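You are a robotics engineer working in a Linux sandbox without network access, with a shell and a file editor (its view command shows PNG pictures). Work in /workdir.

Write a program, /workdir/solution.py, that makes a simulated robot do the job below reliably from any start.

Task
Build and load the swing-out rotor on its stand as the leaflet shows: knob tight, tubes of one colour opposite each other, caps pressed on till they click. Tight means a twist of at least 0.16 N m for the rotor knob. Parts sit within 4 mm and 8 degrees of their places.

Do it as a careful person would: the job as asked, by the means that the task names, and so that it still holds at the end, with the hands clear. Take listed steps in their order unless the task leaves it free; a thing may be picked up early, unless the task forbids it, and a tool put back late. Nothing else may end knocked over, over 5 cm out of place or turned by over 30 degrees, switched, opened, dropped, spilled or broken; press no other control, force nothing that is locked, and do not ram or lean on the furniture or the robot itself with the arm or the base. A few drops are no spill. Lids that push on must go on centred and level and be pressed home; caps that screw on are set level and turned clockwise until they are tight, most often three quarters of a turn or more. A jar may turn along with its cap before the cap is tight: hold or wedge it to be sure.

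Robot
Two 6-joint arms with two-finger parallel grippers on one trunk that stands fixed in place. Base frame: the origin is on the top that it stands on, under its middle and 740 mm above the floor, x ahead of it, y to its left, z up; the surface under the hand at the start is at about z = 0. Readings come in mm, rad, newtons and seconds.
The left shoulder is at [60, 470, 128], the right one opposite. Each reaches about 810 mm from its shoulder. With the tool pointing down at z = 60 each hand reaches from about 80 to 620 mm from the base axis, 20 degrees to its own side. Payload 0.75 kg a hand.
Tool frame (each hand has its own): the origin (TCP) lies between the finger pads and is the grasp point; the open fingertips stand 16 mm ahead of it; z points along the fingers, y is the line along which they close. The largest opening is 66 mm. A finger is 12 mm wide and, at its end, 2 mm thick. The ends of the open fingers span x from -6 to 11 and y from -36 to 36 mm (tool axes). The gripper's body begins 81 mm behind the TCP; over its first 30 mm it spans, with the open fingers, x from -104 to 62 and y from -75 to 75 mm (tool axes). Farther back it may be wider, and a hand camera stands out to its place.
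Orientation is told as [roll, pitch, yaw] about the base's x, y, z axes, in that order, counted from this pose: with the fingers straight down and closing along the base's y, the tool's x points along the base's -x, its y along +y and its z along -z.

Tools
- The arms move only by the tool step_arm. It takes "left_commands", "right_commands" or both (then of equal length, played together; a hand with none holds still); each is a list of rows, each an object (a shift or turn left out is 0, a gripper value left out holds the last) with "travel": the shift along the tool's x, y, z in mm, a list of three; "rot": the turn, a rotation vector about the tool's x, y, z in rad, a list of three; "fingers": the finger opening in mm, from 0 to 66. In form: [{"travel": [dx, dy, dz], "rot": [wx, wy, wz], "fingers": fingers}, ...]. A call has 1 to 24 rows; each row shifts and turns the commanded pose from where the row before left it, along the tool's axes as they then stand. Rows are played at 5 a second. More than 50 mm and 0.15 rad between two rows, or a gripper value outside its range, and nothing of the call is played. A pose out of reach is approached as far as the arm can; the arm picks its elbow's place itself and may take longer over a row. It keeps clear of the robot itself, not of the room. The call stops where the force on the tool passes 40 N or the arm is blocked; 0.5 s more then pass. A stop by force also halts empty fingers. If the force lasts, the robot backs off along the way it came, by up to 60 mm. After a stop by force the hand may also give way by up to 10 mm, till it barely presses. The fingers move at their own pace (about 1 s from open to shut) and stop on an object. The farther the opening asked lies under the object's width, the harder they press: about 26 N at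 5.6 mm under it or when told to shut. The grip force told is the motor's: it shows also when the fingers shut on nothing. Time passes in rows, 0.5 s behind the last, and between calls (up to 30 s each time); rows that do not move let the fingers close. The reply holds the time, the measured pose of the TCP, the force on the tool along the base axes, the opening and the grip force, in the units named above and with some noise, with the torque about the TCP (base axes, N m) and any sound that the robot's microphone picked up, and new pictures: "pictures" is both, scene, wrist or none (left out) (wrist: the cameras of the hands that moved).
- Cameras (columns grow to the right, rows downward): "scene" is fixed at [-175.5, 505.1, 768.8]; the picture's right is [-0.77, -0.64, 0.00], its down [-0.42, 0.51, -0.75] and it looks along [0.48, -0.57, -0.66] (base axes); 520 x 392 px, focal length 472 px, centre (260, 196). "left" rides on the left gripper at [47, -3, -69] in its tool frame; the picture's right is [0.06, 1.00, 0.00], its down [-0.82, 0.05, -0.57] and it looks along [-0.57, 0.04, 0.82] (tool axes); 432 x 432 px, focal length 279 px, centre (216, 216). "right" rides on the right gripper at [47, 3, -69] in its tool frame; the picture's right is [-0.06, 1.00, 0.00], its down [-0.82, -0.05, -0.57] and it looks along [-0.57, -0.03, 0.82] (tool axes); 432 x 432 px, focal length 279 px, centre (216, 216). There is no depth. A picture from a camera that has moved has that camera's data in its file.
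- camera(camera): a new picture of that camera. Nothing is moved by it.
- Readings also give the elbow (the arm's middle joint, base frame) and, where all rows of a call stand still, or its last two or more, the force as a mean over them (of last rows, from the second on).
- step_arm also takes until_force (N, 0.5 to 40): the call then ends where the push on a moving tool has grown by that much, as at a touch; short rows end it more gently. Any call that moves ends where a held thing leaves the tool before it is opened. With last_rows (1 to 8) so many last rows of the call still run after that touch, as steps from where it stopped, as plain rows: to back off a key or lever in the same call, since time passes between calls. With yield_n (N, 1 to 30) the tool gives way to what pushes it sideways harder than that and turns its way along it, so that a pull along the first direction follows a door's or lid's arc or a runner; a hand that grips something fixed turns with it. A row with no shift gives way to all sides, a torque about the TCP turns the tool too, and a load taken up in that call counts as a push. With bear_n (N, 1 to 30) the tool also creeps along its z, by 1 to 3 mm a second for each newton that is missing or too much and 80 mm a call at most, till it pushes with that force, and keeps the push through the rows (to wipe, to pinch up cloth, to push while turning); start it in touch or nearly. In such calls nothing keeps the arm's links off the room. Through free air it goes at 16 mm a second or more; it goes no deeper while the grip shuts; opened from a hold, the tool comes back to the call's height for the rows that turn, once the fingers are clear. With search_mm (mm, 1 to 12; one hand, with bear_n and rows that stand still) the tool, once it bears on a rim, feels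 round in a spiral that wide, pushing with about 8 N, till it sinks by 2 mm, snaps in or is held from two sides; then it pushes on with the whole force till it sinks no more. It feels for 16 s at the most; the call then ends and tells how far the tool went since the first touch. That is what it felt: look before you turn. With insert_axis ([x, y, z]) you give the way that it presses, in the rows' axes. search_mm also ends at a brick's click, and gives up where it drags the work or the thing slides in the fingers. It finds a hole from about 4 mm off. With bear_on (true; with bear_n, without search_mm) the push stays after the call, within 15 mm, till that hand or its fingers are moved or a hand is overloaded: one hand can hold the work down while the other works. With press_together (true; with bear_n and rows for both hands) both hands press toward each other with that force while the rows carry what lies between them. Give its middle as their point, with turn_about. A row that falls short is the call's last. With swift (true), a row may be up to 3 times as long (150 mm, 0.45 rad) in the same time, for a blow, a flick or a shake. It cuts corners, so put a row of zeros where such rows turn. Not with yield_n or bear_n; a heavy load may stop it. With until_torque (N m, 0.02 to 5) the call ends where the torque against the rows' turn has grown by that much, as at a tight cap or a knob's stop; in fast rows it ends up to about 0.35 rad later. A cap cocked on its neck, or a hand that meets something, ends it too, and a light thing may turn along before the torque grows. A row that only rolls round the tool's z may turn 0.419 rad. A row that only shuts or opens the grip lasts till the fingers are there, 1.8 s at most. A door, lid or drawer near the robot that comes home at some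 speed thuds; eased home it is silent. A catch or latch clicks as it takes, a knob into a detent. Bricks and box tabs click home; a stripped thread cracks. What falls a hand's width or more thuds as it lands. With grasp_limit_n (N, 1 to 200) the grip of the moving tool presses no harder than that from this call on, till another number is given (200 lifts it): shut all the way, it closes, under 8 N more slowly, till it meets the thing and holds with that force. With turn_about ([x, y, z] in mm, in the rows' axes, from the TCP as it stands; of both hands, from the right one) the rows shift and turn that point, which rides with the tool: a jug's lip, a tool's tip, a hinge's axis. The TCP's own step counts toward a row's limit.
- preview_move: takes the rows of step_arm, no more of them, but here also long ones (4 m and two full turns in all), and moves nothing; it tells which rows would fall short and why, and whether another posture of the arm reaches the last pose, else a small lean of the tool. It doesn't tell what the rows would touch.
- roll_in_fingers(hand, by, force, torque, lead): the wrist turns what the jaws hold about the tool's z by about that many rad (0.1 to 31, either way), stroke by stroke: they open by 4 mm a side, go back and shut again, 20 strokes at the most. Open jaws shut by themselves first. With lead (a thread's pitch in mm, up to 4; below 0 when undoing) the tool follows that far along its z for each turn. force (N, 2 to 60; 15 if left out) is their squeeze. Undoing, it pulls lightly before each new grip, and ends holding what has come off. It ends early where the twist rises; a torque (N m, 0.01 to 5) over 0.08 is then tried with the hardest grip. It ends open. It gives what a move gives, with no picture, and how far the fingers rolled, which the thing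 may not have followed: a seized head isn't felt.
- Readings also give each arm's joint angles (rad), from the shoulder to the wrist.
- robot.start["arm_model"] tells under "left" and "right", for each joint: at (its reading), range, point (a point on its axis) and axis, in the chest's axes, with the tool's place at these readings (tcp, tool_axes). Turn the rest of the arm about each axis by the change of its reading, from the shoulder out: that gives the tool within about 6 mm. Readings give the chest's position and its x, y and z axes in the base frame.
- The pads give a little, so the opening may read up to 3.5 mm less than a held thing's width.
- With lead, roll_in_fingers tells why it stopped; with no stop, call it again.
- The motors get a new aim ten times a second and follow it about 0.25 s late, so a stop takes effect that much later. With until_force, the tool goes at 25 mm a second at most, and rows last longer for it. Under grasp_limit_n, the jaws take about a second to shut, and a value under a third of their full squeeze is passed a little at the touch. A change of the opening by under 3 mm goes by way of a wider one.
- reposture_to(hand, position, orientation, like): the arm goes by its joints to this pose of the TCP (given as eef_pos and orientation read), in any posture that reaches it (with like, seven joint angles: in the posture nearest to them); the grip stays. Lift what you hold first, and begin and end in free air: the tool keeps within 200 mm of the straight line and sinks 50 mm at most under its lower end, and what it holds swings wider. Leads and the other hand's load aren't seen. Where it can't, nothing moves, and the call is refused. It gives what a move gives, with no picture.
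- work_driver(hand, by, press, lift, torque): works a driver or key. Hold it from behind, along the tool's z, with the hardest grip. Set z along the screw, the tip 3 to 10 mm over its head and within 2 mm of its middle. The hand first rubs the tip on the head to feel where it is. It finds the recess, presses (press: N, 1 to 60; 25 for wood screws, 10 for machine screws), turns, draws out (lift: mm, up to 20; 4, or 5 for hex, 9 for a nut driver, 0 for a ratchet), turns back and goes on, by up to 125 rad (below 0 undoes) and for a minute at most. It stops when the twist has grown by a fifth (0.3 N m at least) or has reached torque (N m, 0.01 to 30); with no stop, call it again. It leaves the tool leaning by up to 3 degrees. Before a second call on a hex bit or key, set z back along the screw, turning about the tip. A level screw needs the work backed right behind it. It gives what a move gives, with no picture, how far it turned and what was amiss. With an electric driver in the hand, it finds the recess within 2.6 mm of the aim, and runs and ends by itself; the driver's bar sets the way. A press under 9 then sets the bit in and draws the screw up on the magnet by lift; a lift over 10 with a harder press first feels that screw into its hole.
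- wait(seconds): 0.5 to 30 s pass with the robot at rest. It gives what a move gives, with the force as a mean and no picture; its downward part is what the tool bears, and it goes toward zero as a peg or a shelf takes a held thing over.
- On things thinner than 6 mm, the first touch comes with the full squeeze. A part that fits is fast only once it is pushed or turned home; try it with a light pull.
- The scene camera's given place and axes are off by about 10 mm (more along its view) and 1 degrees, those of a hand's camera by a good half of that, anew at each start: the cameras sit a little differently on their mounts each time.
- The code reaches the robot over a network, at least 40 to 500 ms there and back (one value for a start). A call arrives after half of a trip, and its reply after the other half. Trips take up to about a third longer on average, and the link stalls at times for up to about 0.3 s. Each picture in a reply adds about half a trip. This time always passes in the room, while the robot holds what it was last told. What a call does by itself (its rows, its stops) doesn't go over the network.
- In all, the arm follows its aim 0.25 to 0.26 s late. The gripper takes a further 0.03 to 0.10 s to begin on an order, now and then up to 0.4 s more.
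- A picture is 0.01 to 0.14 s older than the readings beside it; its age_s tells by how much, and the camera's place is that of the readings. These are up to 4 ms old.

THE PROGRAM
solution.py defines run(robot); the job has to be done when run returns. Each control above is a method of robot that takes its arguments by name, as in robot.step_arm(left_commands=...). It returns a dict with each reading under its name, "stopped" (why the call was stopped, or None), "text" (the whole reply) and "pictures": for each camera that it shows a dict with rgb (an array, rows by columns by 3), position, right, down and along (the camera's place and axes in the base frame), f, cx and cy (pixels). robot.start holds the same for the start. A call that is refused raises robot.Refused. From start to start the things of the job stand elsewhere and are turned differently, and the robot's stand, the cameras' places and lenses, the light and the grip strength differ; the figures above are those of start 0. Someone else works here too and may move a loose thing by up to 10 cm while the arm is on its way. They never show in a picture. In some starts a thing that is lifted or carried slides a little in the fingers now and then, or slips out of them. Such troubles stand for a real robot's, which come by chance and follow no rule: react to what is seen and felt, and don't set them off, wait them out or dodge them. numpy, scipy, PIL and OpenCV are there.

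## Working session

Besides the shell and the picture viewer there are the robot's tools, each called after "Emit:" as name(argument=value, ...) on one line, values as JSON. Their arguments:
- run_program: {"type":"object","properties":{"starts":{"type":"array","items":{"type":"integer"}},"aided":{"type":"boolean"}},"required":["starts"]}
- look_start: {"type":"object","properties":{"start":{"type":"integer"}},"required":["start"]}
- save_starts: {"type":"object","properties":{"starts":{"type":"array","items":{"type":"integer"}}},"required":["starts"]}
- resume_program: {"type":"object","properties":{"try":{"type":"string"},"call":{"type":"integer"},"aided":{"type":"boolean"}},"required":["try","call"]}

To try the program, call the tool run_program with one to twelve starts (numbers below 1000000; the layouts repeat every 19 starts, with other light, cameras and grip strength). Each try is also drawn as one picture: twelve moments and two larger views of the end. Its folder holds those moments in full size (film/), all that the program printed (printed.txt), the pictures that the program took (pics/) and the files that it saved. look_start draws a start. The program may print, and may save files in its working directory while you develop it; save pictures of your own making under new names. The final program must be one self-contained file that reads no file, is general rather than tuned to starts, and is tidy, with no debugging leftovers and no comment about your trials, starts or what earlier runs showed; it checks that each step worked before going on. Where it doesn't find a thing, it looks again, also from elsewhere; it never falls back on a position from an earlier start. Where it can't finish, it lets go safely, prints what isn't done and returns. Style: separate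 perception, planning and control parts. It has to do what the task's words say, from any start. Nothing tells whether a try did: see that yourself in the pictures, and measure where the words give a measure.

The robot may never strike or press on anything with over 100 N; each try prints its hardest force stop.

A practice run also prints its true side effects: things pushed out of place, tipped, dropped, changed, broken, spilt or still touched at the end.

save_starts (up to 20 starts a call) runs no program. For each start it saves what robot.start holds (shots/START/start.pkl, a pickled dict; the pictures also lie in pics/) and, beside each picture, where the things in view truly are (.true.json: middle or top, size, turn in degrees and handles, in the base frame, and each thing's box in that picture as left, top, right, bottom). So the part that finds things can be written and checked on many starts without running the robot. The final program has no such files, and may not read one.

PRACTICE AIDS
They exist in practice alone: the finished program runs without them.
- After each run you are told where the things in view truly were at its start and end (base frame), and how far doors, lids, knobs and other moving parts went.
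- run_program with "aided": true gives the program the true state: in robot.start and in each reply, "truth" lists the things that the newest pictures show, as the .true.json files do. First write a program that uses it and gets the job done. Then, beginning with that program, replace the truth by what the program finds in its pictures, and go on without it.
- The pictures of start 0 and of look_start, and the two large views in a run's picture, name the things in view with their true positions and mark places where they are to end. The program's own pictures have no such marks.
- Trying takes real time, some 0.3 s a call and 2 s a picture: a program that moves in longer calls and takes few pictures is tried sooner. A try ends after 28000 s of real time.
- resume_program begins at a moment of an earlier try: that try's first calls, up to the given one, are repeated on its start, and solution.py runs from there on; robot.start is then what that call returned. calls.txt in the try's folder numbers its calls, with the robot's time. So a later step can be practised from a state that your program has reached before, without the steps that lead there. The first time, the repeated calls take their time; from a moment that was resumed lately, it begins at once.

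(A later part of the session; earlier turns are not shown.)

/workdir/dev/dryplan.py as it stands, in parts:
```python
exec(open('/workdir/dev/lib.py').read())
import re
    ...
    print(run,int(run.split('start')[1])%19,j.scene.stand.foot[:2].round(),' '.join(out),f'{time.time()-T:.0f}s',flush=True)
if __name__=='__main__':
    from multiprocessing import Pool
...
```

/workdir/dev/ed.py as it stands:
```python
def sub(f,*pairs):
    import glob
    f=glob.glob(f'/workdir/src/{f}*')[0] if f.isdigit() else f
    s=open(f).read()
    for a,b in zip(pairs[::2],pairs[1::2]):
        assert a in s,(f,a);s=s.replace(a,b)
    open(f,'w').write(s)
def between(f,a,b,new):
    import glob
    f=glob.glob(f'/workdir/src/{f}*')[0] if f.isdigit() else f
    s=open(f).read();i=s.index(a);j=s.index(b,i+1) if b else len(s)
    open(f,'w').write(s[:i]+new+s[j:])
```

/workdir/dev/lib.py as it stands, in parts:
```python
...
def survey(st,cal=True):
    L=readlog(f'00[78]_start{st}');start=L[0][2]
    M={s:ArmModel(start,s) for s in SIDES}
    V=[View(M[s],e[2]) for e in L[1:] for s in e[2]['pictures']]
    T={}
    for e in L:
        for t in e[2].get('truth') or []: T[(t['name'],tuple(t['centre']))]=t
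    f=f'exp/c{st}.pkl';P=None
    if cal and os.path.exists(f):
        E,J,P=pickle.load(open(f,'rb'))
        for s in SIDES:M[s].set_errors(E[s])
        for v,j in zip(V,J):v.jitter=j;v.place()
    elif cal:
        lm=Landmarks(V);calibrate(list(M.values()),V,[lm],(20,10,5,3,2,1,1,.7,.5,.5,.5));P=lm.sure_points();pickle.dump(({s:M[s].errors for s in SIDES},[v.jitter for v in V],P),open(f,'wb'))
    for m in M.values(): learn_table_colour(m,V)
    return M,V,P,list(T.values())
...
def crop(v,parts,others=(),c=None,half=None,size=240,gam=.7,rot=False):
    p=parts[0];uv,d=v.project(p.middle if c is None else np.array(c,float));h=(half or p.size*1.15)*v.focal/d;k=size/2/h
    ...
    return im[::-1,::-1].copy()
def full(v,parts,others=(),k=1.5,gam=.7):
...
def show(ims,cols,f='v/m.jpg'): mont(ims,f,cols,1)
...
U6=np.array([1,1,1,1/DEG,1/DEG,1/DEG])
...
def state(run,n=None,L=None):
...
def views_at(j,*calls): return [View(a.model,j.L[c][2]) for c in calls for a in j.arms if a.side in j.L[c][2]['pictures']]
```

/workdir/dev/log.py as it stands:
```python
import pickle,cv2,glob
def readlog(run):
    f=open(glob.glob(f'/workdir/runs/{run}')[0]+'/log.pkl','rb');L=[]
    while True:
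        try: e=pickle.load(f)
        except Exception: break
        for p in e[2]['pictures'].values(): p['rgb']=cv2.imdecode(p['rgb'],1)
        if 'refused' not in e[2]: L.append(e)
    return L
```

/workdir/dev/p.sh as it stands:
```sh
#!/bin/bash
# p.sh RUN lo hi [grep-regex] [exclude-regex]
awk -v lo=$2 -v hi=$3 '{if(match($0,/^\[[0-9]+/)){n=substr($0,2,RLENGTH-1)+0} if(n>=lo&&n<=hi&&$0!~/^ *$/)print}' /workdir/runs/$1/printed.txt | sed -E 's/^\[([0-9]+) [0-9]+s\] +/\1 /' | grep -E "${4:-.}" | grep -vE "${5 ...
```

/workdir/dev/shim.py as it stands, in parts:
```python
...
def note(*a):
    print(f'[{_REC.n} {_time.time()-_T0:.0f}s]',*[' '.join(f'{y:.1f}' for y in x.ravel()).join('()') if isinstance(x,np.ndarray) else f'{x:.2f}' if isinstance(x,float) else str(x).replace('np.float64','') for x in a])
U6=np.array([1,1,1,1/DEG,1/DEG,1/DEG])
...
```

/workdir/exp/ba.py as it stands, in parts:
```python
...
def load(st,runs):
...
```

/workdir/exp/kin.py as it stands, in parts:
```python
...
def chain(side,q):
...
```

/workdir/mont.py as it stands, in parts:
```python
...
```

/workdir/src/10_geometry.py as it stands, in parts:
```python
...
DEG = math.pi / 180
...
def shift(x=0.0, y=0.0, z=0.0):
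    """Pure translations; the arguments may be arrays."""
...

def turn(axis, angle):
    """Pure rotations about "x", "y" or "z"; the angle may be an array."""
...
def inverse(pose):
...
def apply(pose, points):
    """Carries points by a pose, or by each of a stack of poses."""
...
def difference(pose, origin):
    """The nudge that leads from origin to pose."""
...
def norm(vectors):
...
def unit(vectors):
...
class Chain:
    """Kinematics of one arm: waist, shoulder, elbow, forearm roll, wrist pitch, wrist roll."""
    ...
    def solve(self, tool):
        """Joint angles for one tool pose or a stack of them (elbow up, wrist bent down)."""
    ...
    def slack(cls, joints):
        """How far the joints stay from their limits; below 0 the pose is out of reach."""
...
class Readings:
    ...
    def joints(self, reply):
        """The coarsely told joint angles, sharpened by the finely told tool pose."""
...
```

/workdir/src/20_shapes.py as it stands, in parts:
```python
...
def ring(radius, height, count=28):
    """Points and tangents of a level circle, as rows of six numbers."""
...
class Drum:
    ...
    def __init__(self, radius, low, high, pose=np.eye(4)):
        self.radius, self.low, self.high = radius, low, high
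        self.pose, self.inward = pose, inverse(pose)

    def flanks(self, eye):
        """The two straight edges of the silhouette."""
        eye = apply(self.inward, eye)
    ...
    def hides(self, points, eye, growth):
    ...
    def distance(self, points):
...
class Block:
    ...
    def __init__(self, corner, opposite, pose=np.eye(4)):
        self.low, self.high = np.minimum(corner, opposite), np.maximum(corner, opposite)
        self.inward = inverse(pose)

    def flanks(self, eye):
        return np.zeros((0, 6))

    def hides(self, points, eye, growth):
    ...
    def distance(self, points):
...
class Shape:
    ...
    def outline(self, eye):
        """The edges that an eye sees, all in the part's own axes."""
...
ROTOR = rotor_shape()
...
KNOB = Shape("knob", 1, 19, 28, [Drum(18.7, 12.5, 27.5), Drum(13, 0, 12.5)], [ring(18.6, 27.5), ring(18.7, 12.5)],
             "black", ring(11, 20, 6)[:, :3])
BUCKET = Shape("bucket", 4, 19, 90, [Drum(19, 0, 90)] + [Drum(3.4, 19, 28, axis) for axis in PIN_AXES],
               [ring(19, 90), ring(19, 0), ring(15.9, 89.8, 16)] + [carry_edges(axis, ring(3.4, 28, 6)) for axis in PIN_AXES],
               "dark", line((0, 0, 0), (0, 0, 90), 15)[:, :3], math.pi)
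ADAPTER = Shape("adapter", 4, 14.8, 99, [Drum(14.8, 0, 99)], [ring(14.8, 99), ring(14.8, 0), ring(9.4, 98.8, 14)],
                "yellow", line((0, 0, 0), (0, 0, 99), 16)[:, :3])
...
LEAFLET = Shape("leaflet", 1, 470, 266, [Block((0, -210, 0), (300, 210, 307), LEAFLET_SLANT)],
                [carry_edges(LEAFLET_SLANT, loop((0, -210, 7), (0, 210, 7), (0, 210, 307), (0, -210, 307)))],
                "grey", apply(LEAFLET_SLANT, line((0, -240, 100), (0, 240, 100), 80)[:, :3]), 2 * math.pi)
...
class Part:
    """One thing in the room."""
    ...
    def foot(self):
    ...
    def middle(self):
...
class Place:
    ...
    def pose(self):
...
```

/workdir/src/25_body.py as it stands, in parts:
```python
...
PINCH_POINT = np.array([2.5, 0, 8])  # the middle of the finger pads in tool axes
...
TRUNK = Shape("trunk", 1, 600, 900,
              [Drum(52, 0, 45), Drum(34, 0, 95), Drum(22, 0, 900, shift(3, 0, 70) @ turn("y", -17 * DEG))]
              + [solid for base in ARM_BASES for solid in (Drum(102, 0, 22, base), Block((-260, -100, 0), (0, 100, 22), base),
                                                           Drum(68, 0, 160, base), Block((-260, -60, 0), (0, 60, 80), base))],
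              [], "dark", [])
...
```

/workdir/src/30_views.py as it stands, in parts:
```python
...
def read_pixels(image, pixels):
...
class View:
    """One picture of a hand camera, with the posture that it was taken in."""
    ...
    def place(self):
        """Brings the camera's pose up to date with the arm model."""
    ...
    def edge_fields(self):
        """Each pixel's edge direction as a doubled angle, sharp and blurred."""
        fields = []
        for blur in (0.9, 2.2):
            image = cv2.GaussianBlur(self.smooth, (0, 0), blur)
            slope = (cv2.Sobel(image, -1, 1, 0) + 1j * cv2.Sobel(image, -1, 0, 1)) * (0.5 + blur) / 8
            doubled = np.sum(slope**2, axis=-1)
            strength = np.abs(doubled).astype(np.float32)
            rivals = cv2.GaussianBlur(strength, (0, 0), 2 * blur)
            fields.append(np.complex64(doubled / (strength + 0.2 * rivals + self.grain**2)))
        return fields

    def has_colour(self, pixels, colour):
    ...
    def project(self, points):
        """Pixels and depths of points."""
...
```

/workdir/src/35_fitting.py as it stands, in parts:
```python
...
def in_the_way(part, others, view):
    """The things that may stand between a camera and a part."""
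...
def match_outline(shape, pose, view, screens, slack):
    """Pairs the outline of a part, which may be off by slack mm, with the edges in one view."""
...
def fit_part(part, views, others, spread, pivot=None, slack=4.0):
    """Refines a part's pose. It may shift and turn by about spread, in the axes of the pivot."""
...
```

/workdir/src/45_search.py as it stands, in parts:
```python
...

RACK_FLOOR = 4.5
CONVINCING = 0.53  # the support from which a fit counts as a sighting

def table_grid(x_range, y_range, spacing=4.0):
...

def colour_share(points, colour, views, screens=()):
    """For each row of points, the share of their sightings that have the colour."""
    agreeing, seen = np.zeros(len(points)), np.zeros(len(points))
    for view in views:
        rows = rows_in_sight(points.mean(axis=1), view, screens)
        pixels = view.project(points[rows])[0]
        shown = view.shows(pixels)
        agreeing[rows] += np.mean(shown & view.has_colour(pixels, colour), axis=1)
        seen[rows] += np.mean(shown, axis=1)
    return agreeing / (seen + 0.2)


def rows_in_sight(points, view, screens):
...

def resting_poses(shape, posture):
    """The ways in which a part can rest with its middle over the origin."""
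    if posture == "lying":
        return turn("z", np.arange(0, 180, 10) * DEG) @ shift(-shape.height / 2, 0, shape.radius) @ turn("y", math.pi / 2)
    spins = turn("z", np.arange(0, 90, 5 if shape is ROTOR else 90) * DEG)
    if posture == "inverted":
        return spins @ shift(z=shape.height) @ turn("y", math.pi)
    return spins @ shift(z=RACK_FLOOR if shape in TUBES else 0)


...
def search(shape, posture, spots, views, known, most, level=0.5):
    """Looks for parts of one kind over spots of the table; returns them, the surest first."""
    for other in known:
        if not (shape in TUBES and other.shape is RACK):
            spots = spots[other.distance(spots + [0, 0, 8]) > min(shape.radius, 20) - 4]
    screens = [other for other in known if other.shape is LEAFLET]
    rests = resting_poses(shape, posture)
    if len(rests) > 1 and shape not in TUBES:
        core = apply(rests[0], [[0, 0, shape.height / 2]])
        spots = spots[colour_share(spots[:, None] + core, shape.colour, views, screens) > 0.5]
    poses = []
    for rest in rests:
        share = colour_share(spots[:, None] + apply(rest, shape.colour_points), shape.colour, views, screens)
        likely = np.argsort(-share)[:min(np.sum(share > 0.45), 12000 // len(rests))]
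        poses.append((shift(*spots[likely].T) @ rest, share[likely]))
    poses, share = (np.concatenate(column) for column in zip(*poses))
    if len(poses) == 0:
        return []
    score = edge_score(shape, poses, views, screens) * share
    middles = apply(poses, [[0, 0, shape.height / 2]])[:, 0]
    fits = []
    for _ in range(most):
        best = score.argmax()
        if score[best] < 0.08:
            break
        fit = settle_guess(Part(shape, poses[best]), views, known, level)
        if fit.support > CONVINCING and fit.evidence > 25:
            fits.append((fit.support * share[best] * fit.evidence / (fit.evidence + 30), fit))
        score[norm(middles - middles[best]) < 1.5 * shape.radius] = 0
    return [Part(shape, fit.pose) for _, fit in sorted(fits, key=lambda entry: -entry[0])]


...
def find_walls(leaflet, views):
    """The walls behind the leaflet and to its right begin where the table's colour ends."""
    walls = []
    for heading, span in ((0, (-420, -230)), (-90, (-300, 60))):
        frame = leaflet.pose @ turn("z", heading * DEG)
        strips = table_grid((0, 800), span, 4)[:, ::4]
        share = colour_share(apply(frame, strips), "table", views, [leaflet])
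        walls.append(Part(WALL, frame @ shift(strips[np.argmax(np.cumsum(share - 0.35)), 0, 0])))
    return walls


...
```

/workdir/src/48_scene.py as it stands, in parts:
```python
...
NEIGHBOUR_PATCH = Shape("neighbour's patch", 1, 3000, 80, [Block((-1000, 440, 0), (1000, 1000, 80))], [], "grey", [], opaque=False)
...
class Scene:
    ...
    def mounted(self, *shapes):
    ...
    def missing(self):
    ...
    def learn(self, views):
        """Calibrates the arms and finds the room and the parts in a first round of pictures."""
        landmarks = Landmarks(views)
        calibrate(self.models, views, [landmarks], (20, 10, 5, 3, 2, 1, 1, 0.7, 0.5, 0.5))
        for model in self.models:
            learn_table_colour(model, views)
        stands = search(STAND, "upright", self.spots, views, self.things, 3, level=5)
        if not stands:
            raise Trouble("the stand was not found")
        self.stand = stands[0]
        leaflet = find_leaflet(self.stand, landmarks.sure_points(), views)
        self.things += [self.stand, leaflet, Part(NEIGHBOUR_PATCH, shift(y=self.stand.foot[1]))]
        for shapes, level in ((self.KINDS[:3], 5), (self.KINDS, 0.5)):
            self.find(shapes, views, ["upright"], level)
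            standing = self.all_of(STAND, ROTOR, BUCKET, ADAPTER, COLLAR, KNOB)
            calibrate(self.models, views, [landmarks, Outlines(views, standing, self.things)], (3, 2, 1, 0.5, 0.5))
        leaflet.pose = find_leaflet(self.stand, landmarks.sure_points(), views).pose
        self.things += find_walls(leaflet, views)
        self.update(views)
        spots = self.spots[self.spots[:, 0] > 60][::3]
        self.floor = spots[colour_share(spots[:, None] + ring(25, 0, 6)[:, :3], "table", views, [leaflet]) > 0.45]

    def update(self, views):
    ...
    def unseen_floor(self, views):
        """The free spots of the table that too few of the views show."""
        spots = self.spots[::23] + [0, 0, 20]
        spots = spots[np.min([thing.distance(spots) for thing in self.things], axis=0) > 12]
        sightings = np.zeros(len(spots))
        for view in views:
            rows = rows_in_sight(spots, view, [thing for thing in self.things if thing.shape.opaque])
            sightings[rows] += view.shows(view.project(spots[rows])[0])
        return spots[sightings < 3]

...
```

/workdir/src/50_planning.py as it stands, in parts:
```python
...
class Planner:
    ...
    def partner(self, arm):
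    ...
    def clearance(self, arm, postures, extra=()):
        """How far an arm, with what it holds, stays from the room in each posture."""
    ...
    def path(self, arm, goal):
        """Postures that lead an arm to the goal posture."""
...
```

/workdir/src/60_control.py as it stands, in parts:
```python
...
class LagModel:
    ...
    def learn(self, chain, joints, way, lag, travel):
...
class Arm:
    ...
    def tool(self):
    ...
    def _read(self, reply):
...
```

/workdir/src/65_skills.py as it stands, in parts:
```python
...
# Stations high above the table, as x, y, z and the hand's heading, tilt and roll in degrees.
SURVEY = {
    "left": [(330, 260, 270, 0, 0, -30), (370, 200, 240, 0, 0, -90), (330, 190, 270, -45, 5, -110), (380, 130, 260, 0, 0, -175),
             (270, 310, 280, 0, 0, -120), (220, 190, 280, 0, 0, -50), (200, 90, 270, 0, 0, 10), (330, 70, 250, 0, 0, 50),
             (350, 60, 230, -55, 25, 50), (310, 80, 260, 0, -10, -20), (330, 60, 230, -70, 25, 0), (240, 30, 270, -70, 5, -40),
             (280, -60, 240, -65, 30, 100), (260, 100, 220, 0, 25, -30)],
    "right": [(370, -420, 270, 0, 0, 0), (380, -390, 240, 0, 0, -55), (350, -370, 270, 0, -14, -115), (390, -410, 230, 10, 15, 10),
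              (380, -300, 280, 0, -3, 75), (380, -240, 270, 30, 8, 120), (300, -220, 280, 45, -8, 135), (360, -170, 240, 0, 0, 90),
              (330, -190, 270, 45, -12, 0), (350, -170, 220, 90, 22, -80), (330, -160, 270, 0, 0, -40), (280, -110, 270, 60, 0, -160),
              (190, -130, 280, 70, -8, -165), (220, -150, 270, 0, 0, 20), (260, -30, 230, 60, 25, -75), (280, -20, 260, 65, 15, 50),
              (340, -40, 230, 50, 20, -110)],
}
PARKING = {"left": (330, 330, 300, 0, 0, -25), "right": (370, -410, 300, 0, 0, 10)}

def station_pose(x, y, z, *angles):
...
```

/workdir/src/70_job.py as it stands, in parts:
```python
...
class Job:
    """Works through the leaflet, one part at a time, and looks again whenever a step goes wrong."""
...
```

```bash
cd /workdir; grep -n -B12 -A3 'missed the collar' runs/016_start33/printed.txt | cut -c1-170; grep -h -A5 'TAKE collar' runs/01[56]*/printed.txt | grep -E 'closed' | cut -c1-100; cat dev/snaps.py
```

```text
33-[137 643s]  others []
34-[140 647s]  at grasp (-0.6 -0.7 -0.0 -0.2 0.1 0.1)
35-[141 648s]  closed 41.90 20.10 (-0.8 -0.6 -0.2 -0.2 0.1 0.1)
36-[145 655s]   held (0.2 -1.2 -0.7 0.3 0.2 -0.0) 0.75 79 41.90
37-[146 656s]   moved 10.00 (0.2 -0.8 -0.9 -0.1 -0.2 0.1) F [1.1, -0.8, 1.9]
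38-[147 657s]   moved -1.50 (-0.5 0.9 1.7 -0.0 0.3 -0.0) F [-2.1, -0.2, 11.1]
39-[152 661s]  PUT (-0.0 0.3 -0.1 -0.0 0.0 0.0) 0.72
40-[152 663s] TAKE collar (289.6 0.1 6.0) lean 0 right tilt 0 cost 1.77 to (66.0 -188.0 0.0)
41-[156 668s]  refit (-0.5 -0.4 -0.0 0.0 0.0 -0.0) 0.93 59
42-[156 670s]  others []
43-[159 674s]  at grasp (0.8 0.3 1.1 -0.1 0.1 -0.1)
44-[160 674s]  closed 0.00 16.00 (0.7 -0.2 -1.4 -0.3 0.1 -0.5)
45:Trouble: the fingers missed the collar
46-[232 750s] gone collar (289.0 -0.3 6.0) 0.08 471
47-[232 764s] STOCK [('adapter', 182, -135, 50, 0), ('adapter', 490, -470, 49, 0), ('adapter', 179, -37, 50, 0), ('adapter', 356, -411, 49, 0), ('bucket', 419, -353, 44, 
48-[232 766s] TAKE collar (348.6 19.2 5.5) lean 0 right tilt 0 cost 2.04 to (66.0 -188.0 0.0)
[153 321s]  closed 28.70 33.00 (-0.3 -1.2 -1.0 0.1 -0.1 0.1)
[140 284s]  closed 28.90 21.70 (-0.7 -0.0 0.1 -0.1 -0.0 0.0)
[142 315s]  closed 30.20 32.90 (-1.7 -2.1 -0.8 -0.5 0.2 0.1)
[192 371s]  closed 30.00 33.00 (0.2 0.1 -1.0 0.0 0.2 0.2)
[164 320s]  closed 29.80 33.30 (-0.1 -0.5 -1.1 -0.4 0.1 0.3)
[161 332s]  closed 28.50 25.80 (-1.2 -0.2 -0.5 -0.2 0.1 0.0)
[161 313s]  closed 30.60 26.30 (-0.4 0.3 -0.9 -0.0 -0.1 -0.1)
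[163 702s]  closed 29.00 28.80 (-1.3 -0.6 -1.2 -0.3 0.2 0.2)
[164 701s]  closed 28.70 33.00 (0.1 1.4 0.3 0.2 -0.1 -0.3)
[165 651s]  closed 31.10 33.20 (-0.8 0.8 -1.3 0.2 -0.1 0.2)
[122 580s]  closed 30.30 33.00 (0.4 -0.2 4.4 -0.1 0.1 0.1)
[117 608s]  closed 30.50 33.20 (-0.3 -0.8 -0.9 0.2 -0.0 -0.1)
[180 700s]  closed 30.20 33.00 (0.1 -0.7 -0.3 0.2 0.0 -0.0)
[142 651s]  closed 28.90 28.40 (-0.4 -0.9 -0.2 0.0 -0.2 -0.1)
[142 651s]  closed 31.10 33.10 (-0.4 -0.8 -1.0 0.2 0.1 -0.4)
[245 1412s]  closed 30.40 32.70 (0.4 0.2 -0.8 0.1 0.2 -0.1)
[291 1486s]  closed 29.90 32.80 (0.1 0.4 -0.8 -0.0 0.0 0.3)
[160 674s]  closed 0.00 16.00 (0.7 -0.2 -1.4 -0.3 0.1 -0.5)
[241 779s]  closed 30.50 20.10 (-0.3 -0.2 0.9 -0.2 0.2 0.1)
[285 855s]  closed 30.60 19.90 (-0.3 0.3 -0.8 0.0 0.1 -0.1)
[212 687s]  closed 30.90 32.70 (-0.0 0.1 -0.5 0.1 0.0 -0.1)
import sys,glob,re;sys.path.insert(0,'/workdir')
from mont import mont
import numpy as np
from PIL import Image
d=glob.glob(f'/workdir/runs/{sys.argv[1]}')[0];lo,hi=int(sys.argv[2]),int(sys.argv[3]);pat=sys.argv[4] if len(sys.argv)>4 else ''
F=[f for f in sorted(glob.glob(d+'/s[0-9]*.jpg')) if lo<=int(f.split('/')[-1][1:5])<=hi and re.search(pat,f.split('/')[-1])]
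print(len(F));mont([np.array(Image.open(f)) for f in F[:16]],'/workdir/v/m.jpg',min(len(F),8),.7 if len(F)>6 else 1)
```

```bash
cd /workdir; export OMP_NUM_THREADS=1; cat > /tmp/e.py <<'E'
exec(open('/workdir/dev/ed.py').read())
sub('20','''        self.pose, self.inward = pose, inverse(pose)

    def flanks''','''        self.pose, self.inward = pose, inverse(pose)
        self.corners = apply(pose, np.vstack([ring(radius, low, 12), ring(radius, high, 12)])[:, :3])

    def flanks''','''        self.inward = inverse(pose)

    def flanks(self, eye):
        return''','''        self.inward = inverse(pose)
        self.corners = apply(pose, list(itertools.product(*zip(corner, opposite))))

    def flanks(self, eye):
        return''')
sub('30','''"""Each pixel's edge direction as a doubled angle, sharp and blurred."""''','''"""Each pixel's edge direction, sharp and blurred, as cosine and sine of the doubled angle in per cent."""''',
'''            fields.append(np.complex64(doubled / (strength + 0.2 * rivals + self.grain**2)))
''','''            doubled *= 100 / (strength + 0.2 * rivals + self.grain**2)
            fields.append(np.dstack([doubled.real, doubled.imag]).round().astype(np.int8))
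''')
between('45','def colour_share','def resting_poses','''class Sight:
    """What a view can show beside and in front of the known things."""

    def __init__(self, view, known):
        self.view = view
        self.screens = [thing for thing in known if thing.shape in (LEAFLET, TRUNK)] + view.screens
        self.range = view.open_sight * np.uint16(700)
        for thing in sorted(known, key=lambda thing: -norm(thing.middle - view.eye)):
            if thing.shape.opaque and thing not in self.screens:
                for solid in thing.shape.solids:
                    pixels, depth = view.project(apply(thing.pose, solid.corners))
                    if depth.min() > 20:
                        cv2.fillConvexPoly(self.range, cv2.convexHull(np.int32(pixels.round())), int(depth.mean()))

    def rows(self, points):
        """Which of these points lie in or near the picture, with nothing large before them."""
        view = self.view
        pixels, depth = view.project(points)
        rows = np.flatnonzero((depth > 40) & (depth < 700) & (np.abs(pixels - view.centre).max(axis=1) < 1.1 * view.centre[0]))
        for screen in self.screens:
            rows = rows[~screen.hides(points[rows], view.eye)]
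        return rows

    def shows(self, pixels, depth):
        return depth < read_pixels(self.range, pixels)


def colour_share(points, colour, sights):
    """For each row of points, the share of their sightings that have the colour."""
    agreeing, seen = np.zeros(len(points)), np.zeros(len(points))
    for sight in sights:
        rows = sight.rows(points.mean(axis=1))
        pixels, depth = sight.view.project(points[rows])
        shown = sight.shows(pixels, depth)
        agreeing[rows] += np.mean(shown & sight.view.has_colour(pixels, colour), axis=1)
        seen[rows] += np.mean(shown, axis=1)
    return agreeing / (seen + 0.2)


def edge_score(shape, poses, sights):
    """For each of many poses, how well the edges in the views follow a rough outline."""
    turns_freely = shape is not ROTOR
    up = poses[0, 2, :3]
    eye = [230, 0, shape.height / 2 + 300 * up[2]] if turns_freely else 1000 * up
    edges = shape.outline(np.array(eye))
    edges = edges[::1 + len(edges) // 70]
    total, seen = np.zeros(len(poses)), np.zeros(len(poses))
    for sight in sights:
        view, rows = sight.view, sight.rows(apply(poses, [[0, 0, shape.height / 2]])[:, 0])
        facing = poses[rows]
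        if turns_freely:
            toward = np.einsum("ni,nij->nj", view.eye - facing[:, :3, 3], facing[:, :3, :3])
            facing = facing @ turn("z", np.arctan2(toward[:, 1], toward[:, 0]))
        pixels, depth = view.project(apply(facing, edges[:, :3]))
        along = unit(view.project(apply(facing, edges[:, :3] + edges[:, 3:]))[0] - pixels) @ [1, -1j]
        sharp, blurred = (read_pixels(field, pixels) @ [0.01, 0.01j] for field in view.edge_fields)
        shown = sight.shows(pixels, depth)
        total[rows] -= np.mean(shown * np.real(np.where(depth > 190, sharp, blurred) * along**2), axis=1)
        seen[rows] += np.mean(shown, axis=1)
    return total / (seen + 0.5)


''')
sub('45','''    screens = [other for other in known if other.shape is LEAFLET]
''','''    sights = [Sight(view, known) for view in views]
''','shape.colour, views, screens)','shape.colour, sights)',
'''    score = edge_score(shape, poses, views, screens) * share
''','''    score = share * np.concatenate([edge_score(shape, poses[first:first + 1500], sights) for first in range(0, len(poses), 1500)])
''','"table", views, [leaflet])','"table", [Sight(view, [leaflet]) for view in views])',
'''            spots = spots[other.distance(spots + [0, 0, 8]) > min(shape.radius, 20) - 4]
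''','''            spots = spots[other.distance(spots + core) > min(shape.radius, 20) - 4]
''','''    rests = resting_poses(shape, posture)
    if len''','''    if len''','''        core = apply(rests[0], [[0, 0, shape.height / 2]])
''','','''surest first."""
''','''surest first."""
    rests = resting_poses(shape, posture)
    core = apply(rests[0], [[0, 0, shape.height / 2]])
''','''        if fit.support > CONVINCING and fit.evidence > 25:
''','''        LOG.append((shape.name, posture, *Part(shape, fit.pose).middle.round().astype(int).tolist(), round(score[best], 2), round(share[best], 2), round(fit.support, 2), fit.evidence))  #dbg
        if fit.support > CONVINCING and fit.evidence > 25:
''','RACK_FLOOR = 4.5\n','LOG = []  #dbg\nRACK_FLOOR = 4.5\n')
sub('48','''        spots = self.spots[self.spots[:, 0] > 60][::3]
        self.floor = spots[colour_share(spots[:, None] + ring(25, 0, 6)[:, :3], "table", views, [leaflet]) > 0.45]
''','''        spots, sights = self.spots[self.spots[:, 0] > 60][::3], [Sight(view, [leaflet]) for view in views]
        self.floor = spots[colour_share(spots[:, None] + ring(25, 0, 6)[:, :3], "table", sights) > 0.45]
''','''            rows = rows_in_sight(spots, view, [thing for thing in self.things if thing.shape.opaque])
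            sightings[rows] += view.shows(view.project(spots[rows])[0])
''','''            sight = Sight(view, self.things)
            rows = sight.rows(spots)
            sightings[rows] += sight.shows(*view.project(spots[rows]))
''')
E
python /tmp/e.py
cat > dev/bench.py <<'E'
exec(open('/workdir/dev/lib.py').read())
import re,resource
def note(*a): pass
def first_views(run,count=None):
    L=readlog(run)
    class R: start=L[0][2]
    j=Job(R());V=[];last={}
    end=int(re.search(r'\[(\d+) \d+s\] (STOCK|missing)',open(f'runs/{run}/printed.txt').read()+'[70 1s] STOCK').group(1))
    for e in L[1:end+1]:
        for a in j.arms: a._read(e[2])
        for a in j.arms:
            if a.side in e[2]['pictures']: v=View(a.model,e[2]);v.screens=[j.planner.partner(a).balls];V.append(v)
    return j,V
def one(run):
    j,V=first_views(run);t=time.time();j.scene.learn(V)
    pickle.dump(([(p.shape.name,p.pose) for p in j.scene.things],LOG,[a.model.errors for a in j.arms],[v.jitter for v in V]),open(f'/tmp/b_{run}.pkl','wb'))
    good={};bad=[]
    for e in LOG:
        if any(p.shape.name==e[0] and norm(p.middle-e[2:5])<6 for p in j.scene.things): good.setdefault(e[0][:3],[]).append(e[5:8])
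        elif e[7]>.45: bad.append(e)
    print(run,f'{time.time()-t:.0f}s',[s.name for s in j.scene.missing()],' '.join(k+'/'.join(str(int(100*x)) for x in np.min(v,0)) for k,v in good.items()),str(bad).replace('np.float64','')[:300],flush=True)
if __name__=='__main__':
    from multiprocessing import Pool
    runs=[os.path.basename(d) for p in sys.argv[1:] for d in sorted(glob.glob('runs/'+p))]
    Pool(2,maxtasksperchild=1).map(one,runs,1)
E
time python dev/bench.py '016*'
```

```text
016_start19 58s [] sta44/84/83 ada55/94/79 buc40/91/73 blu46/97/81 red41/94/75 col63/97/88 kno54/99/79 cap41/73/67 rot27/91/84 [('knob', 'upright', 375, 229, 14, (0.25), (0.61), (0.58), 351)]
016_start20 60s [] sta37/88/81 ada46/91/81 buc44/92/71 blu46/97/75 red43/97/69 col56/79/89 kno54/96/73 cap22/46/63 rot28/75/78 []
016_start24 46s [] sta42/75/80 ada55/89/77 buc43/95/71 rot25/94/85 blu34/83/80 red46/97/78 col59/97/83 kno56/98/79 cap42/82/66 []
016_start22 57s [] sta40/81/78 ada54/94/79 buc45/96/65 blu41/81/77 red44/98/75 col57/84/85 kno54/98/74 cap40/75/63 rot31/86/80 [('knob', 'upright', 417, 109, 14, (0.29), (0.7), (0.47), 362)]
016_start26 61s ['cap'] sta35/80/78 ada50/82/80 buc39/93/79 blu45/89/80 red45/97/75 col74/99/91 kno67/99/89 cap39/82/74 rot28/73/83 [('knob', 'upright', 422, 236, 14, (0.19), (0.48), (0.57), 372)]
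016_start27 56s [] sta39/71/83 ada45/95/71 buc41/97/77 blu41/96/78 red48/96/82 col51/87/90 kno52/96/79 cap44/89/69 rot35/87/85 [('knob', 'upright', 298, 96, 14, (0.14), (0.47), (0.49), 346)]
016_start29 56s [] sta38/82/77 ada59/87/75 buc39/96/71 blu45/98/82 red49/98/82 col68/99/90 kno63/98/88 cap35/72/71 rot24/80/85 [('knob', 'upright', 410, 173, 14, (0.23), (0.55), (0.54), 363)]
016_start30 55s [] sta40/83/80 ada55/91/76 buc42/94/65 blu39/98/74 red42/98/72 col65/99/88 kno55/98/75 cap37/84/67 rot26/86/79 [('knob', 'upright', 401, 160, 14, (0.24), (0.57), (0.5), 341)]
016_start32 41s [] sta43/85/79 ada47/82/69 buc42/94/61 rot26/92/81 blu42/92/77 red41/97/75 col64/96/87 kno57/98/75 cap28/70/61 []
016_start31 57s [] sta37/76/79 ada52/96/71 buc40/95/69 blu41/94/79 red43/88/77 col60/86/85 kno62/99/82 cap40/78/72 rot28/84/83 [('knob', 'upright', 411, 136, 14, (0.31), (0.72), (0.51), 351)]
016_start35 42s [] sta40/76/76 ada63/96/71 buc46/95/65 rot27/93/77 blu42/91/71 red42/96/73 col64/87/90 kno59/99/83 cap41/70/60 []
016_start33 55s [] sta36/69/77 ada51/87/79 buc42/88/65 blu41/83/82 red55/96/78 col79/99/89 kno49/98/67 cap32/61/66 rot32/90/84 [('knob', 'upright', 351, 148, 14, (0.19), (0.49), (0.47), 364)]
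real	5m30.306s
user	10m48.358s
sys	0m4.643s
```

```bash
cd /workdir; export OMP_NUM_THREADS=1; cat > /tmp/t.py <<'E'
import pickle
for s in (19,20,22,31,33):
    T,L,_,_=pickle.load(open(f'/tmp/b_016_start{s}.pkl','rb'))
    print(s,[p[:3,3].round() for n,p in T if n=='rotor'])
    print(str([e for e in L if e[0] in ('rotor',) or e[0]=='cap' and s in(20,33)]).replace('np.float64',''))
E
python /tmp/t.py
```

```text
19 [array([376., 230.,   1.])]
[('rotor', 'upright', 376, 230, 20, (0.27), (0.91), (0.84), 1944)]
20 [array([348., 189.,   0.])]
[('cap', 'upright', 519, -350, 27, (0.39), (0.77), (0.64), 480), ('cap', 'upright', 540, -439, 27, (0.37), (0.86), (0.63), 441), ('cap', 'upright', 237, -383, 27, (0.32), (0.61), (0.68), 417), ('cap', 'upright', 46, -312, 28, (0.22), (0.46), (0.76), 338), ('cap', 'upright', 680, -623, 28, (0.12), (0.59), (0.21), 252), ('rotor', 'upright', 348, 189, 19, (0.29), (0.75), (0.78), 2021)]
22 [array([417., 111.,   0.])]
[('rotor', 'upright', 417, 111, 19, (0.31), (0.86), (0.8), 2021), ('rotor', 'upright', -69, -35, 19, (0.09), (0.74), (0.27), 624)]
31 [array([413., 137.,   0.])]
[('rotor', 'upright', 413, 137, 19, (0.29), (0.84), (0.83), 1998)]
33 [array([353., 150.,  -0.])]
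[('cap', 'upright', 354, -174, 27, (0.48), (0.96), (0.72), 435), ('cap', 'upright', 341, -327, 27, (0.45), (0.86), (0.7), 390), ('cap', 'upright', 360, -248, 27, (0.43), (0.9), (0.66), 457), ('cap', 'upright', 164, -228, 27, (0.32), (0.61), (0.75), 402), ('rotor', 'upright', 353, 150, 19, (0.32), (0.9), (0.84), 2128)]
```

```bash
cd /workdir; export OMP_NUM_THREADS=1; cat > /tmp/e.py <<'E'
exec(open('/workdir/dev/ed.py').read())
sub('45','np.sum(share > 0.45)','np.sum(share > 0.35)')
sub('48','''        self.things += [self.stand, leaflet, Part(NEIGHBOUR_PATCH, shift(y=self.stand.foot[1]))]
''','''        walls = find_walls(leaflet, views)
        self.things += [self.stand, leaflet, *walls, Part(NEIGHBOUR_PATCH, shift(y=self.stand.foot[1]))]
''','''        self.things += find_walls(leaflet, views)
''','''        for wall, refound in zip(walls, find_walls(leaflet, views)):
            wall.pose = refound.pose
''')
between('65','SURVEY = {','PARKING','''SURVEY = {
    "left": [(330, 260, 270, 0, 0, -30), (370, 200, 240, 0, 0, -90), (330, 190, 270, -45, 5, -110), (380, 130, 260, 0, 0, -175),
             (270, 310, 280, 0, 0, -120), (200, 220, 270, 0, 0, -175), (220, 190, 280, 0, 0, -50), (200, 90, 270, 0, 0, 10),
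             (330, 70, 250, 0, 0, 50), (350, 60, 230, -55, 25, 50), (310, 80, 260, 0, -10, -20), (330, 60, 230, -70, 25, 0),
             (240, 30, 270, -70, 5, -40), (280, -60, 240, -65, 30, 100), (260, 100, 220, 0, 25, -30)],
    "right": [(370, -420, 270, 0, 0, 0), (380, -390, 240, 0, 0, -55), (350, -370, 270, 0, -14, -115), (390, -410, 230, 10, 15, 10),
              (380, -300, 280, 0, -3, 75), (380, -240, 270, 30, 8, 120), (300, -220, 280, 45, -8, 135), (170, -230, 270, 0, 0, 185),
              (360, -170, 240, 0, 0, 90), (330, -190, 270, 45, -12, 0), (350, -170, 220, 90, 22, -80), (330, -160, 270, 0, 0, -40),
              (280, -110, 270, 60, 0, -160), (190, -130, 280, 70, -8, -165), (90, -150, 270, 0, 0, -80), (220, -150, 270, 0, 0, 20),
              (260, -30, 230, 60, 25, -75), (280, -20, 260, 65, 15, 50), (340, -40, 230, 50, 20, -110)],
}
''')
E
python /tmp/e.py
cat > /tmp/t.py <<'E'
exec(open('/workdir/dev/bench.py').read().split('if __name__')[0])
import copy
ims=[]
pts=[]
for f in glob.glob('exp/k*.pkl'):
    pts+=[(n,p[:2,3]) for n,p in pickle.load(open(f,'rb'))[2] if n not in('wall','leaflet')]
for run in ('016_start26','016_start32'):
    j,V=first_views(run);T=pickle.load(open(f'/tmp/b_{run}.pkl','rb'))[0];SH["neighbour's patch"]=NEIGHBOUR_PATCH
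    j.scene.things[:]=[Part(SH[n],p) for n,p in T];W=[]
    for a in j.arms:
        for s in SURVEY[a.side]:
            v=copy.copy([v for v in V if v.model is a.model][0]);v.joints=a.model.chain.solve(station_pose(*s));v.place();W.append(v)
            c=j.planner.clearance(a,v.joints[None],v.screens)[0]
            if Chain.slack(v.joints)<.05 or c<25: print(a.side,s,v.joints,c)
    G=table_grid((-70,720),(-760,420),6);S=G.reshape(-1,3)+[0,0,20];n=np.zeros(len(S))
    for v in W:
        s=Sight(v,j.scene.things);r=s.rows(S);n[r]+=s.shows(*v.project(S[r]))
    im=cv2.applyColorMap(np.uint8(np.minimum(n,10)*25).reshape(G.shape[:2]),cv2.COLORMAP_VIRIDIS)[...,::-1].copy()
    im[(np.min([t.distance(S) for t in j.scene.things],0)<1).reshape(G.shape[:2])]=128
    im=cv2.resize(im,None,fx=3,fy=3,interpolation=0)
    for nm,p in pts: cv2.circle(im,(int((p[1]+760)/2),int((p[0]+70)/2)),2,(255,0,0),-1)
    ims.append(im[::-1,::-1])
show(ims,2)
E
python /tmp/t.py
```

```text
right (170, -230, 270, 0, 0, 185) [ 1.14 -0.31  1.75  0.    1.7  -2.09] 0.0910619819163685
```

View /workdir/v/m.jpg

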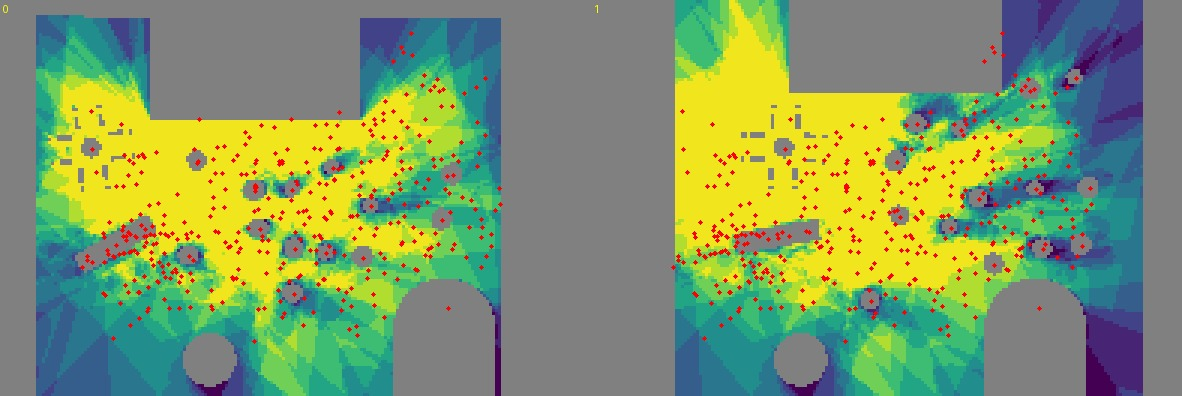

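```bash
cd /workdir; W=150 dev/p.sh 016_start19 440 480; python dev/snaps.py 016_start19 440 480
```

```text
444 refit (1.3 3.1 -0.1 -0.0 1.1 0.0) 0.81 53
447 at grasp (-0.1 0.2 0.7 -0.2 0.1 0.2)
448 closed 19.90 28.50 (-0.5 -0.0 0.7 -0.2 0.1 0.0)
453 held (-11.5 0.3 16.2 -0.1 -10.5 0.2) 0.58 89 19.90
453 seat rotor (0.2 -0.2 0.1 -0.0 -0.0 0.0) 0.82 163
453 seat bucket (-0.1 2.1 0.0 0.0 0.0 -0.0) 0.74 69
453 seat adapter (-0.2 -0.8 -0.1 -0.0 -0.0 -0.0) 0.80 46
453 TROUBLE in hand the red tube has turned too far in the fingers
457 held (-1.2 0.4 1.8 -0.1 -0.9 0.3) 0.67 75 19.90
458 moved 51.30 (0.7 0.6 -1.3 0.1 -0.3 -0.2) F [1.7, -0.1, 3.6]
459 moved 3.80 (1.4 -2.0 0.1 -0.3 -0.4 0.1) F [0.8, -0.7, 3.7]
464 PUT (-1.2 -3.2 0.1 -0.1 -1.2 -0.0) 0.30
Trouble: the red tube did not stay where it was put
3
```

View /workdir/v/m.jpg

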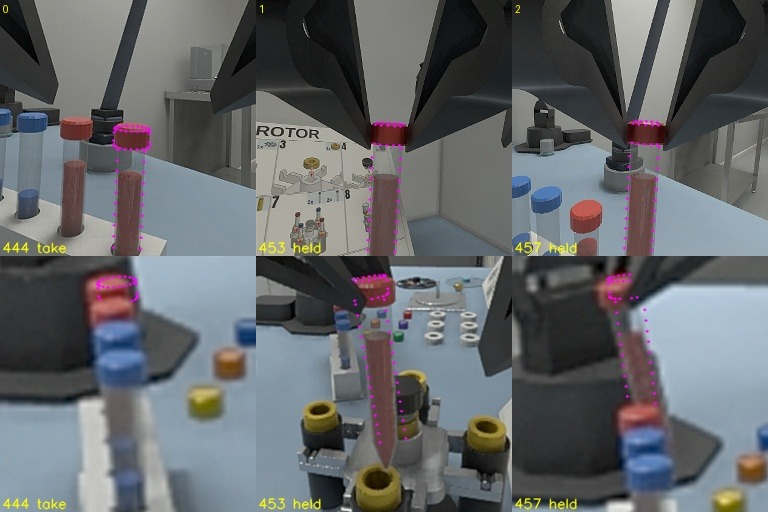

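```bash
cd /workdir; export OMP_NUM_THREADS=1; cat > /tmp/t.py <<'E'
exec(open('/workdir/dev/lib.py').read())
run='016_start19';j=state(run,452);a=j.arms[0];part=a.load;V=views_at(j,452,453);others=[t for t in j.scene.things if t is not part]
pinch=a.tool@shift(*PINCH_POINT);print(a.joints,a.model.errors, j.arms[1].joints)
F=[]
for sw in (0,-3,3,-6,6,-10,10):
    g=pinch@turn('y',sw*DEG)@inverse(pinch)@part.pose
    f=fit_part(Part(part.shape,g),V,others,[2,0.7,2,.02,.1,.03],pinch,4.);F.append(f)
    print(sw,difference(inverse(a.tool)@f.pose@shift(z=114),a.hold@shift(z=114))*U6,f.support,f.evidence,[ (round(m.hits),len(m.points)) for v in V for m in [match_outline(part.shape,f.pose,v,in_the_way(part,others,v),0)]])
show([crop(v,[part,Part(part.shape,F[0].pose)],others,size=420) for v in V]+[full(V[1],j.scene.mounted(ADAPTER,KNOB,BUCKET),others,k=420/432)],3)
E
python /tmp/t.py
```

```text
[-1.31  0.86  0.44  0.71  1.11 -0.87] [-0.01 -0.   -0.01  0.04 -0.01  0.01 -0.1  -1.63  1.47  0.    0.01 -0.    5.37  1.78 -2.15  0.01 -0.   -0.  ] [ 0.29 -0.02  1.58  0.61  1.57 -1.5 ]
0 [-0.02  0.1   0.9  -0.17  1.38  0.72] 0.4617161205618071 92 [(18, 27), (27, 66)]
-3 [-0.79  0.03  2.27  0.16 -3.4  -0.59] 0.5762847974606746 95 [(22, 29), (33, 66)]
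3 [ 0.44 -0.42  0.29 -0.04  1.25  0.13] 0.47723151216299936 92 [(19, 28), (27, 66)]
-6 [-0.63 -0.24 -0.39 -0.02 -6.98  0.06] 0.5267353029469909 99 [(25, 35), (27, 64)]
6 [ 1.03 -0.31  0.6   0.08  5.49 -0.33] 0.4261959214581928 92 [(16, 26), (23, 66)]
-10 [  0.45  -0.09  -0.79  -0.06 -10.48   0.21] 0.5426117907947464 98 [(31, 37), (22, 61)]
10 [ 1.37 -0.22  0.94  0.24  9.77 -0.96] 0.4404104173365426 89 [(15, 24), (24, 65)]
```

View /workdir/v/m.jpg

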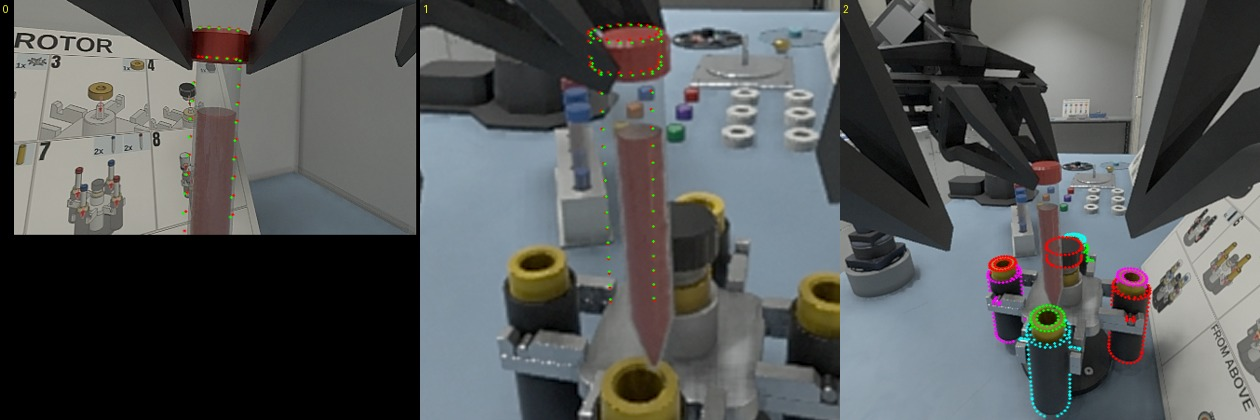

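```bash
cd /workdir; export OMP_NUM_THREADS=1; cat >> dev/lib.py <<'E'
import re
def events(run,what,kind='held'):
    """(call, k) of each such note while a part matching `what` is handled"""
    cur='';out=[];k=0
    for l in open(f'runs/{run}/printed.txt'):
        m=re.match(r'\[(\d+) \d+s\] +(\S+) (.*)',l)
        if not m: continue
        if m.group(2)=='TAKE': cur=m.group(3);k=0
        elif m.group(2)==kind and re.match(what,cur): out.append((int(m.group(1)),k));k+=1
    return out
E
cat > /tmp/t.py <<'E'
exec(open('/workdir/dev/lib.py').read())
ims=[]
for run in ('016_start20','016_start22','016_start29','016_start33'):
    L=readlog(run)
    for n,k in events(run,'(red|blue) tube'):
        if k: continue
        j=state(run,n,L);a=[a for a in j.arms if a.load][0];p=a.load;v=[v for v in views_at(j,n-1,n) if v.model is not a.model][0]
        side=unit(np.cross(p.pose[:3,2],v.eye-p.middle));u,z=np.meshgrid(np.arange(-12,12,.25),np.arange(126,-6,-.25))
        uv=v.project(p.foot+u[...,None]*side+z[...,None]*p.pose[:3,2])[0].astype(np.float32);im=cv2.remap(v.rgb,uv,None,cv2.INTER_CUBIC);im=(255*(im/255.)**.7).astype(np.uint8)
        for zz in range(0,121,10): im[(126-zz)*4,:6]=(255,255,0)
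        for r in (-7.8,7.8): im[::12,int((r+12)*4+.5)]=(0,255,0)
        ims.append(im)
show(ims,16)
E
python /tmp/t.py
```

```text
(no output)
```

View /workdir/v/m.jpg

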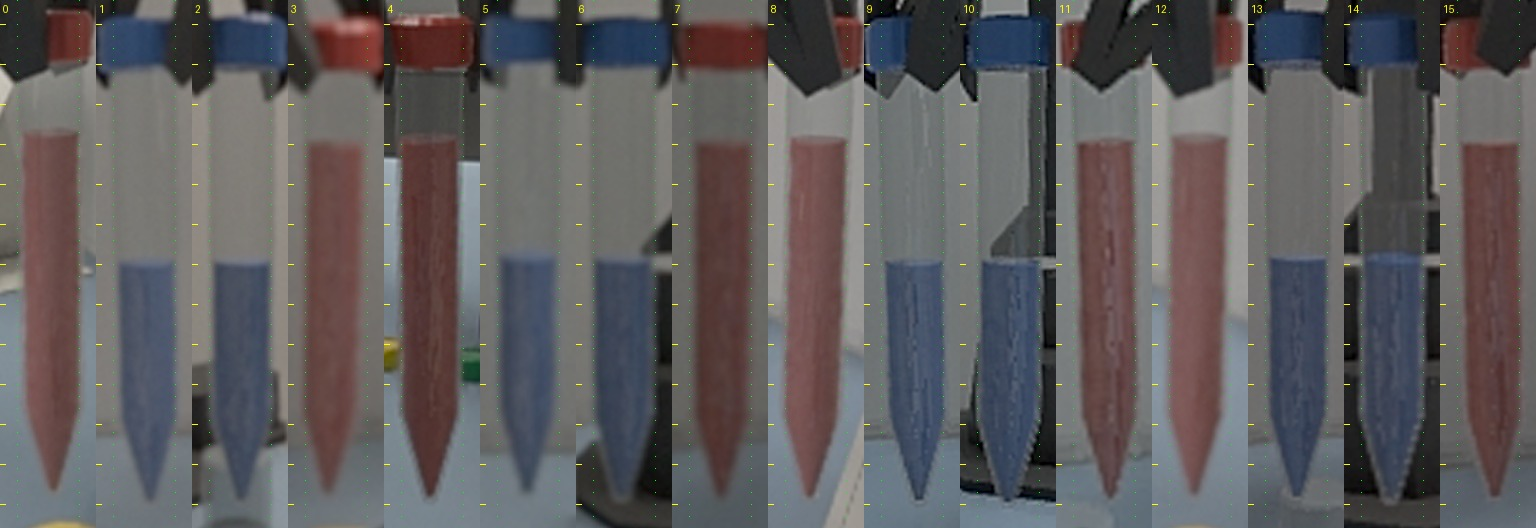

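```bash
cd /workdir; grep -n "class Sight" src/45_search.py; grep -n "BERTH" src/*.py | head; grep -n "170, -230" src/65_skills.py | cut -c1-60; grep -n "refound" src/48_scene.py
```

```text
25:class Sight:
src/25_body.py:25:BERTH = Shape("berth", 1, 600, 102, [Drum(radius, 0, height, base) for base in ARM_BASES
src/50_planning.py:89:        for thing in self.things + [Part(BERTH, np.eye(4))]:
12:              (380, -300, 280, 0, -3, 75), (380, -240, 27
95:        for wall, refound in zip(walls, find_walls(leaflet, views)):
96:            wall.pose = refound.pose
```

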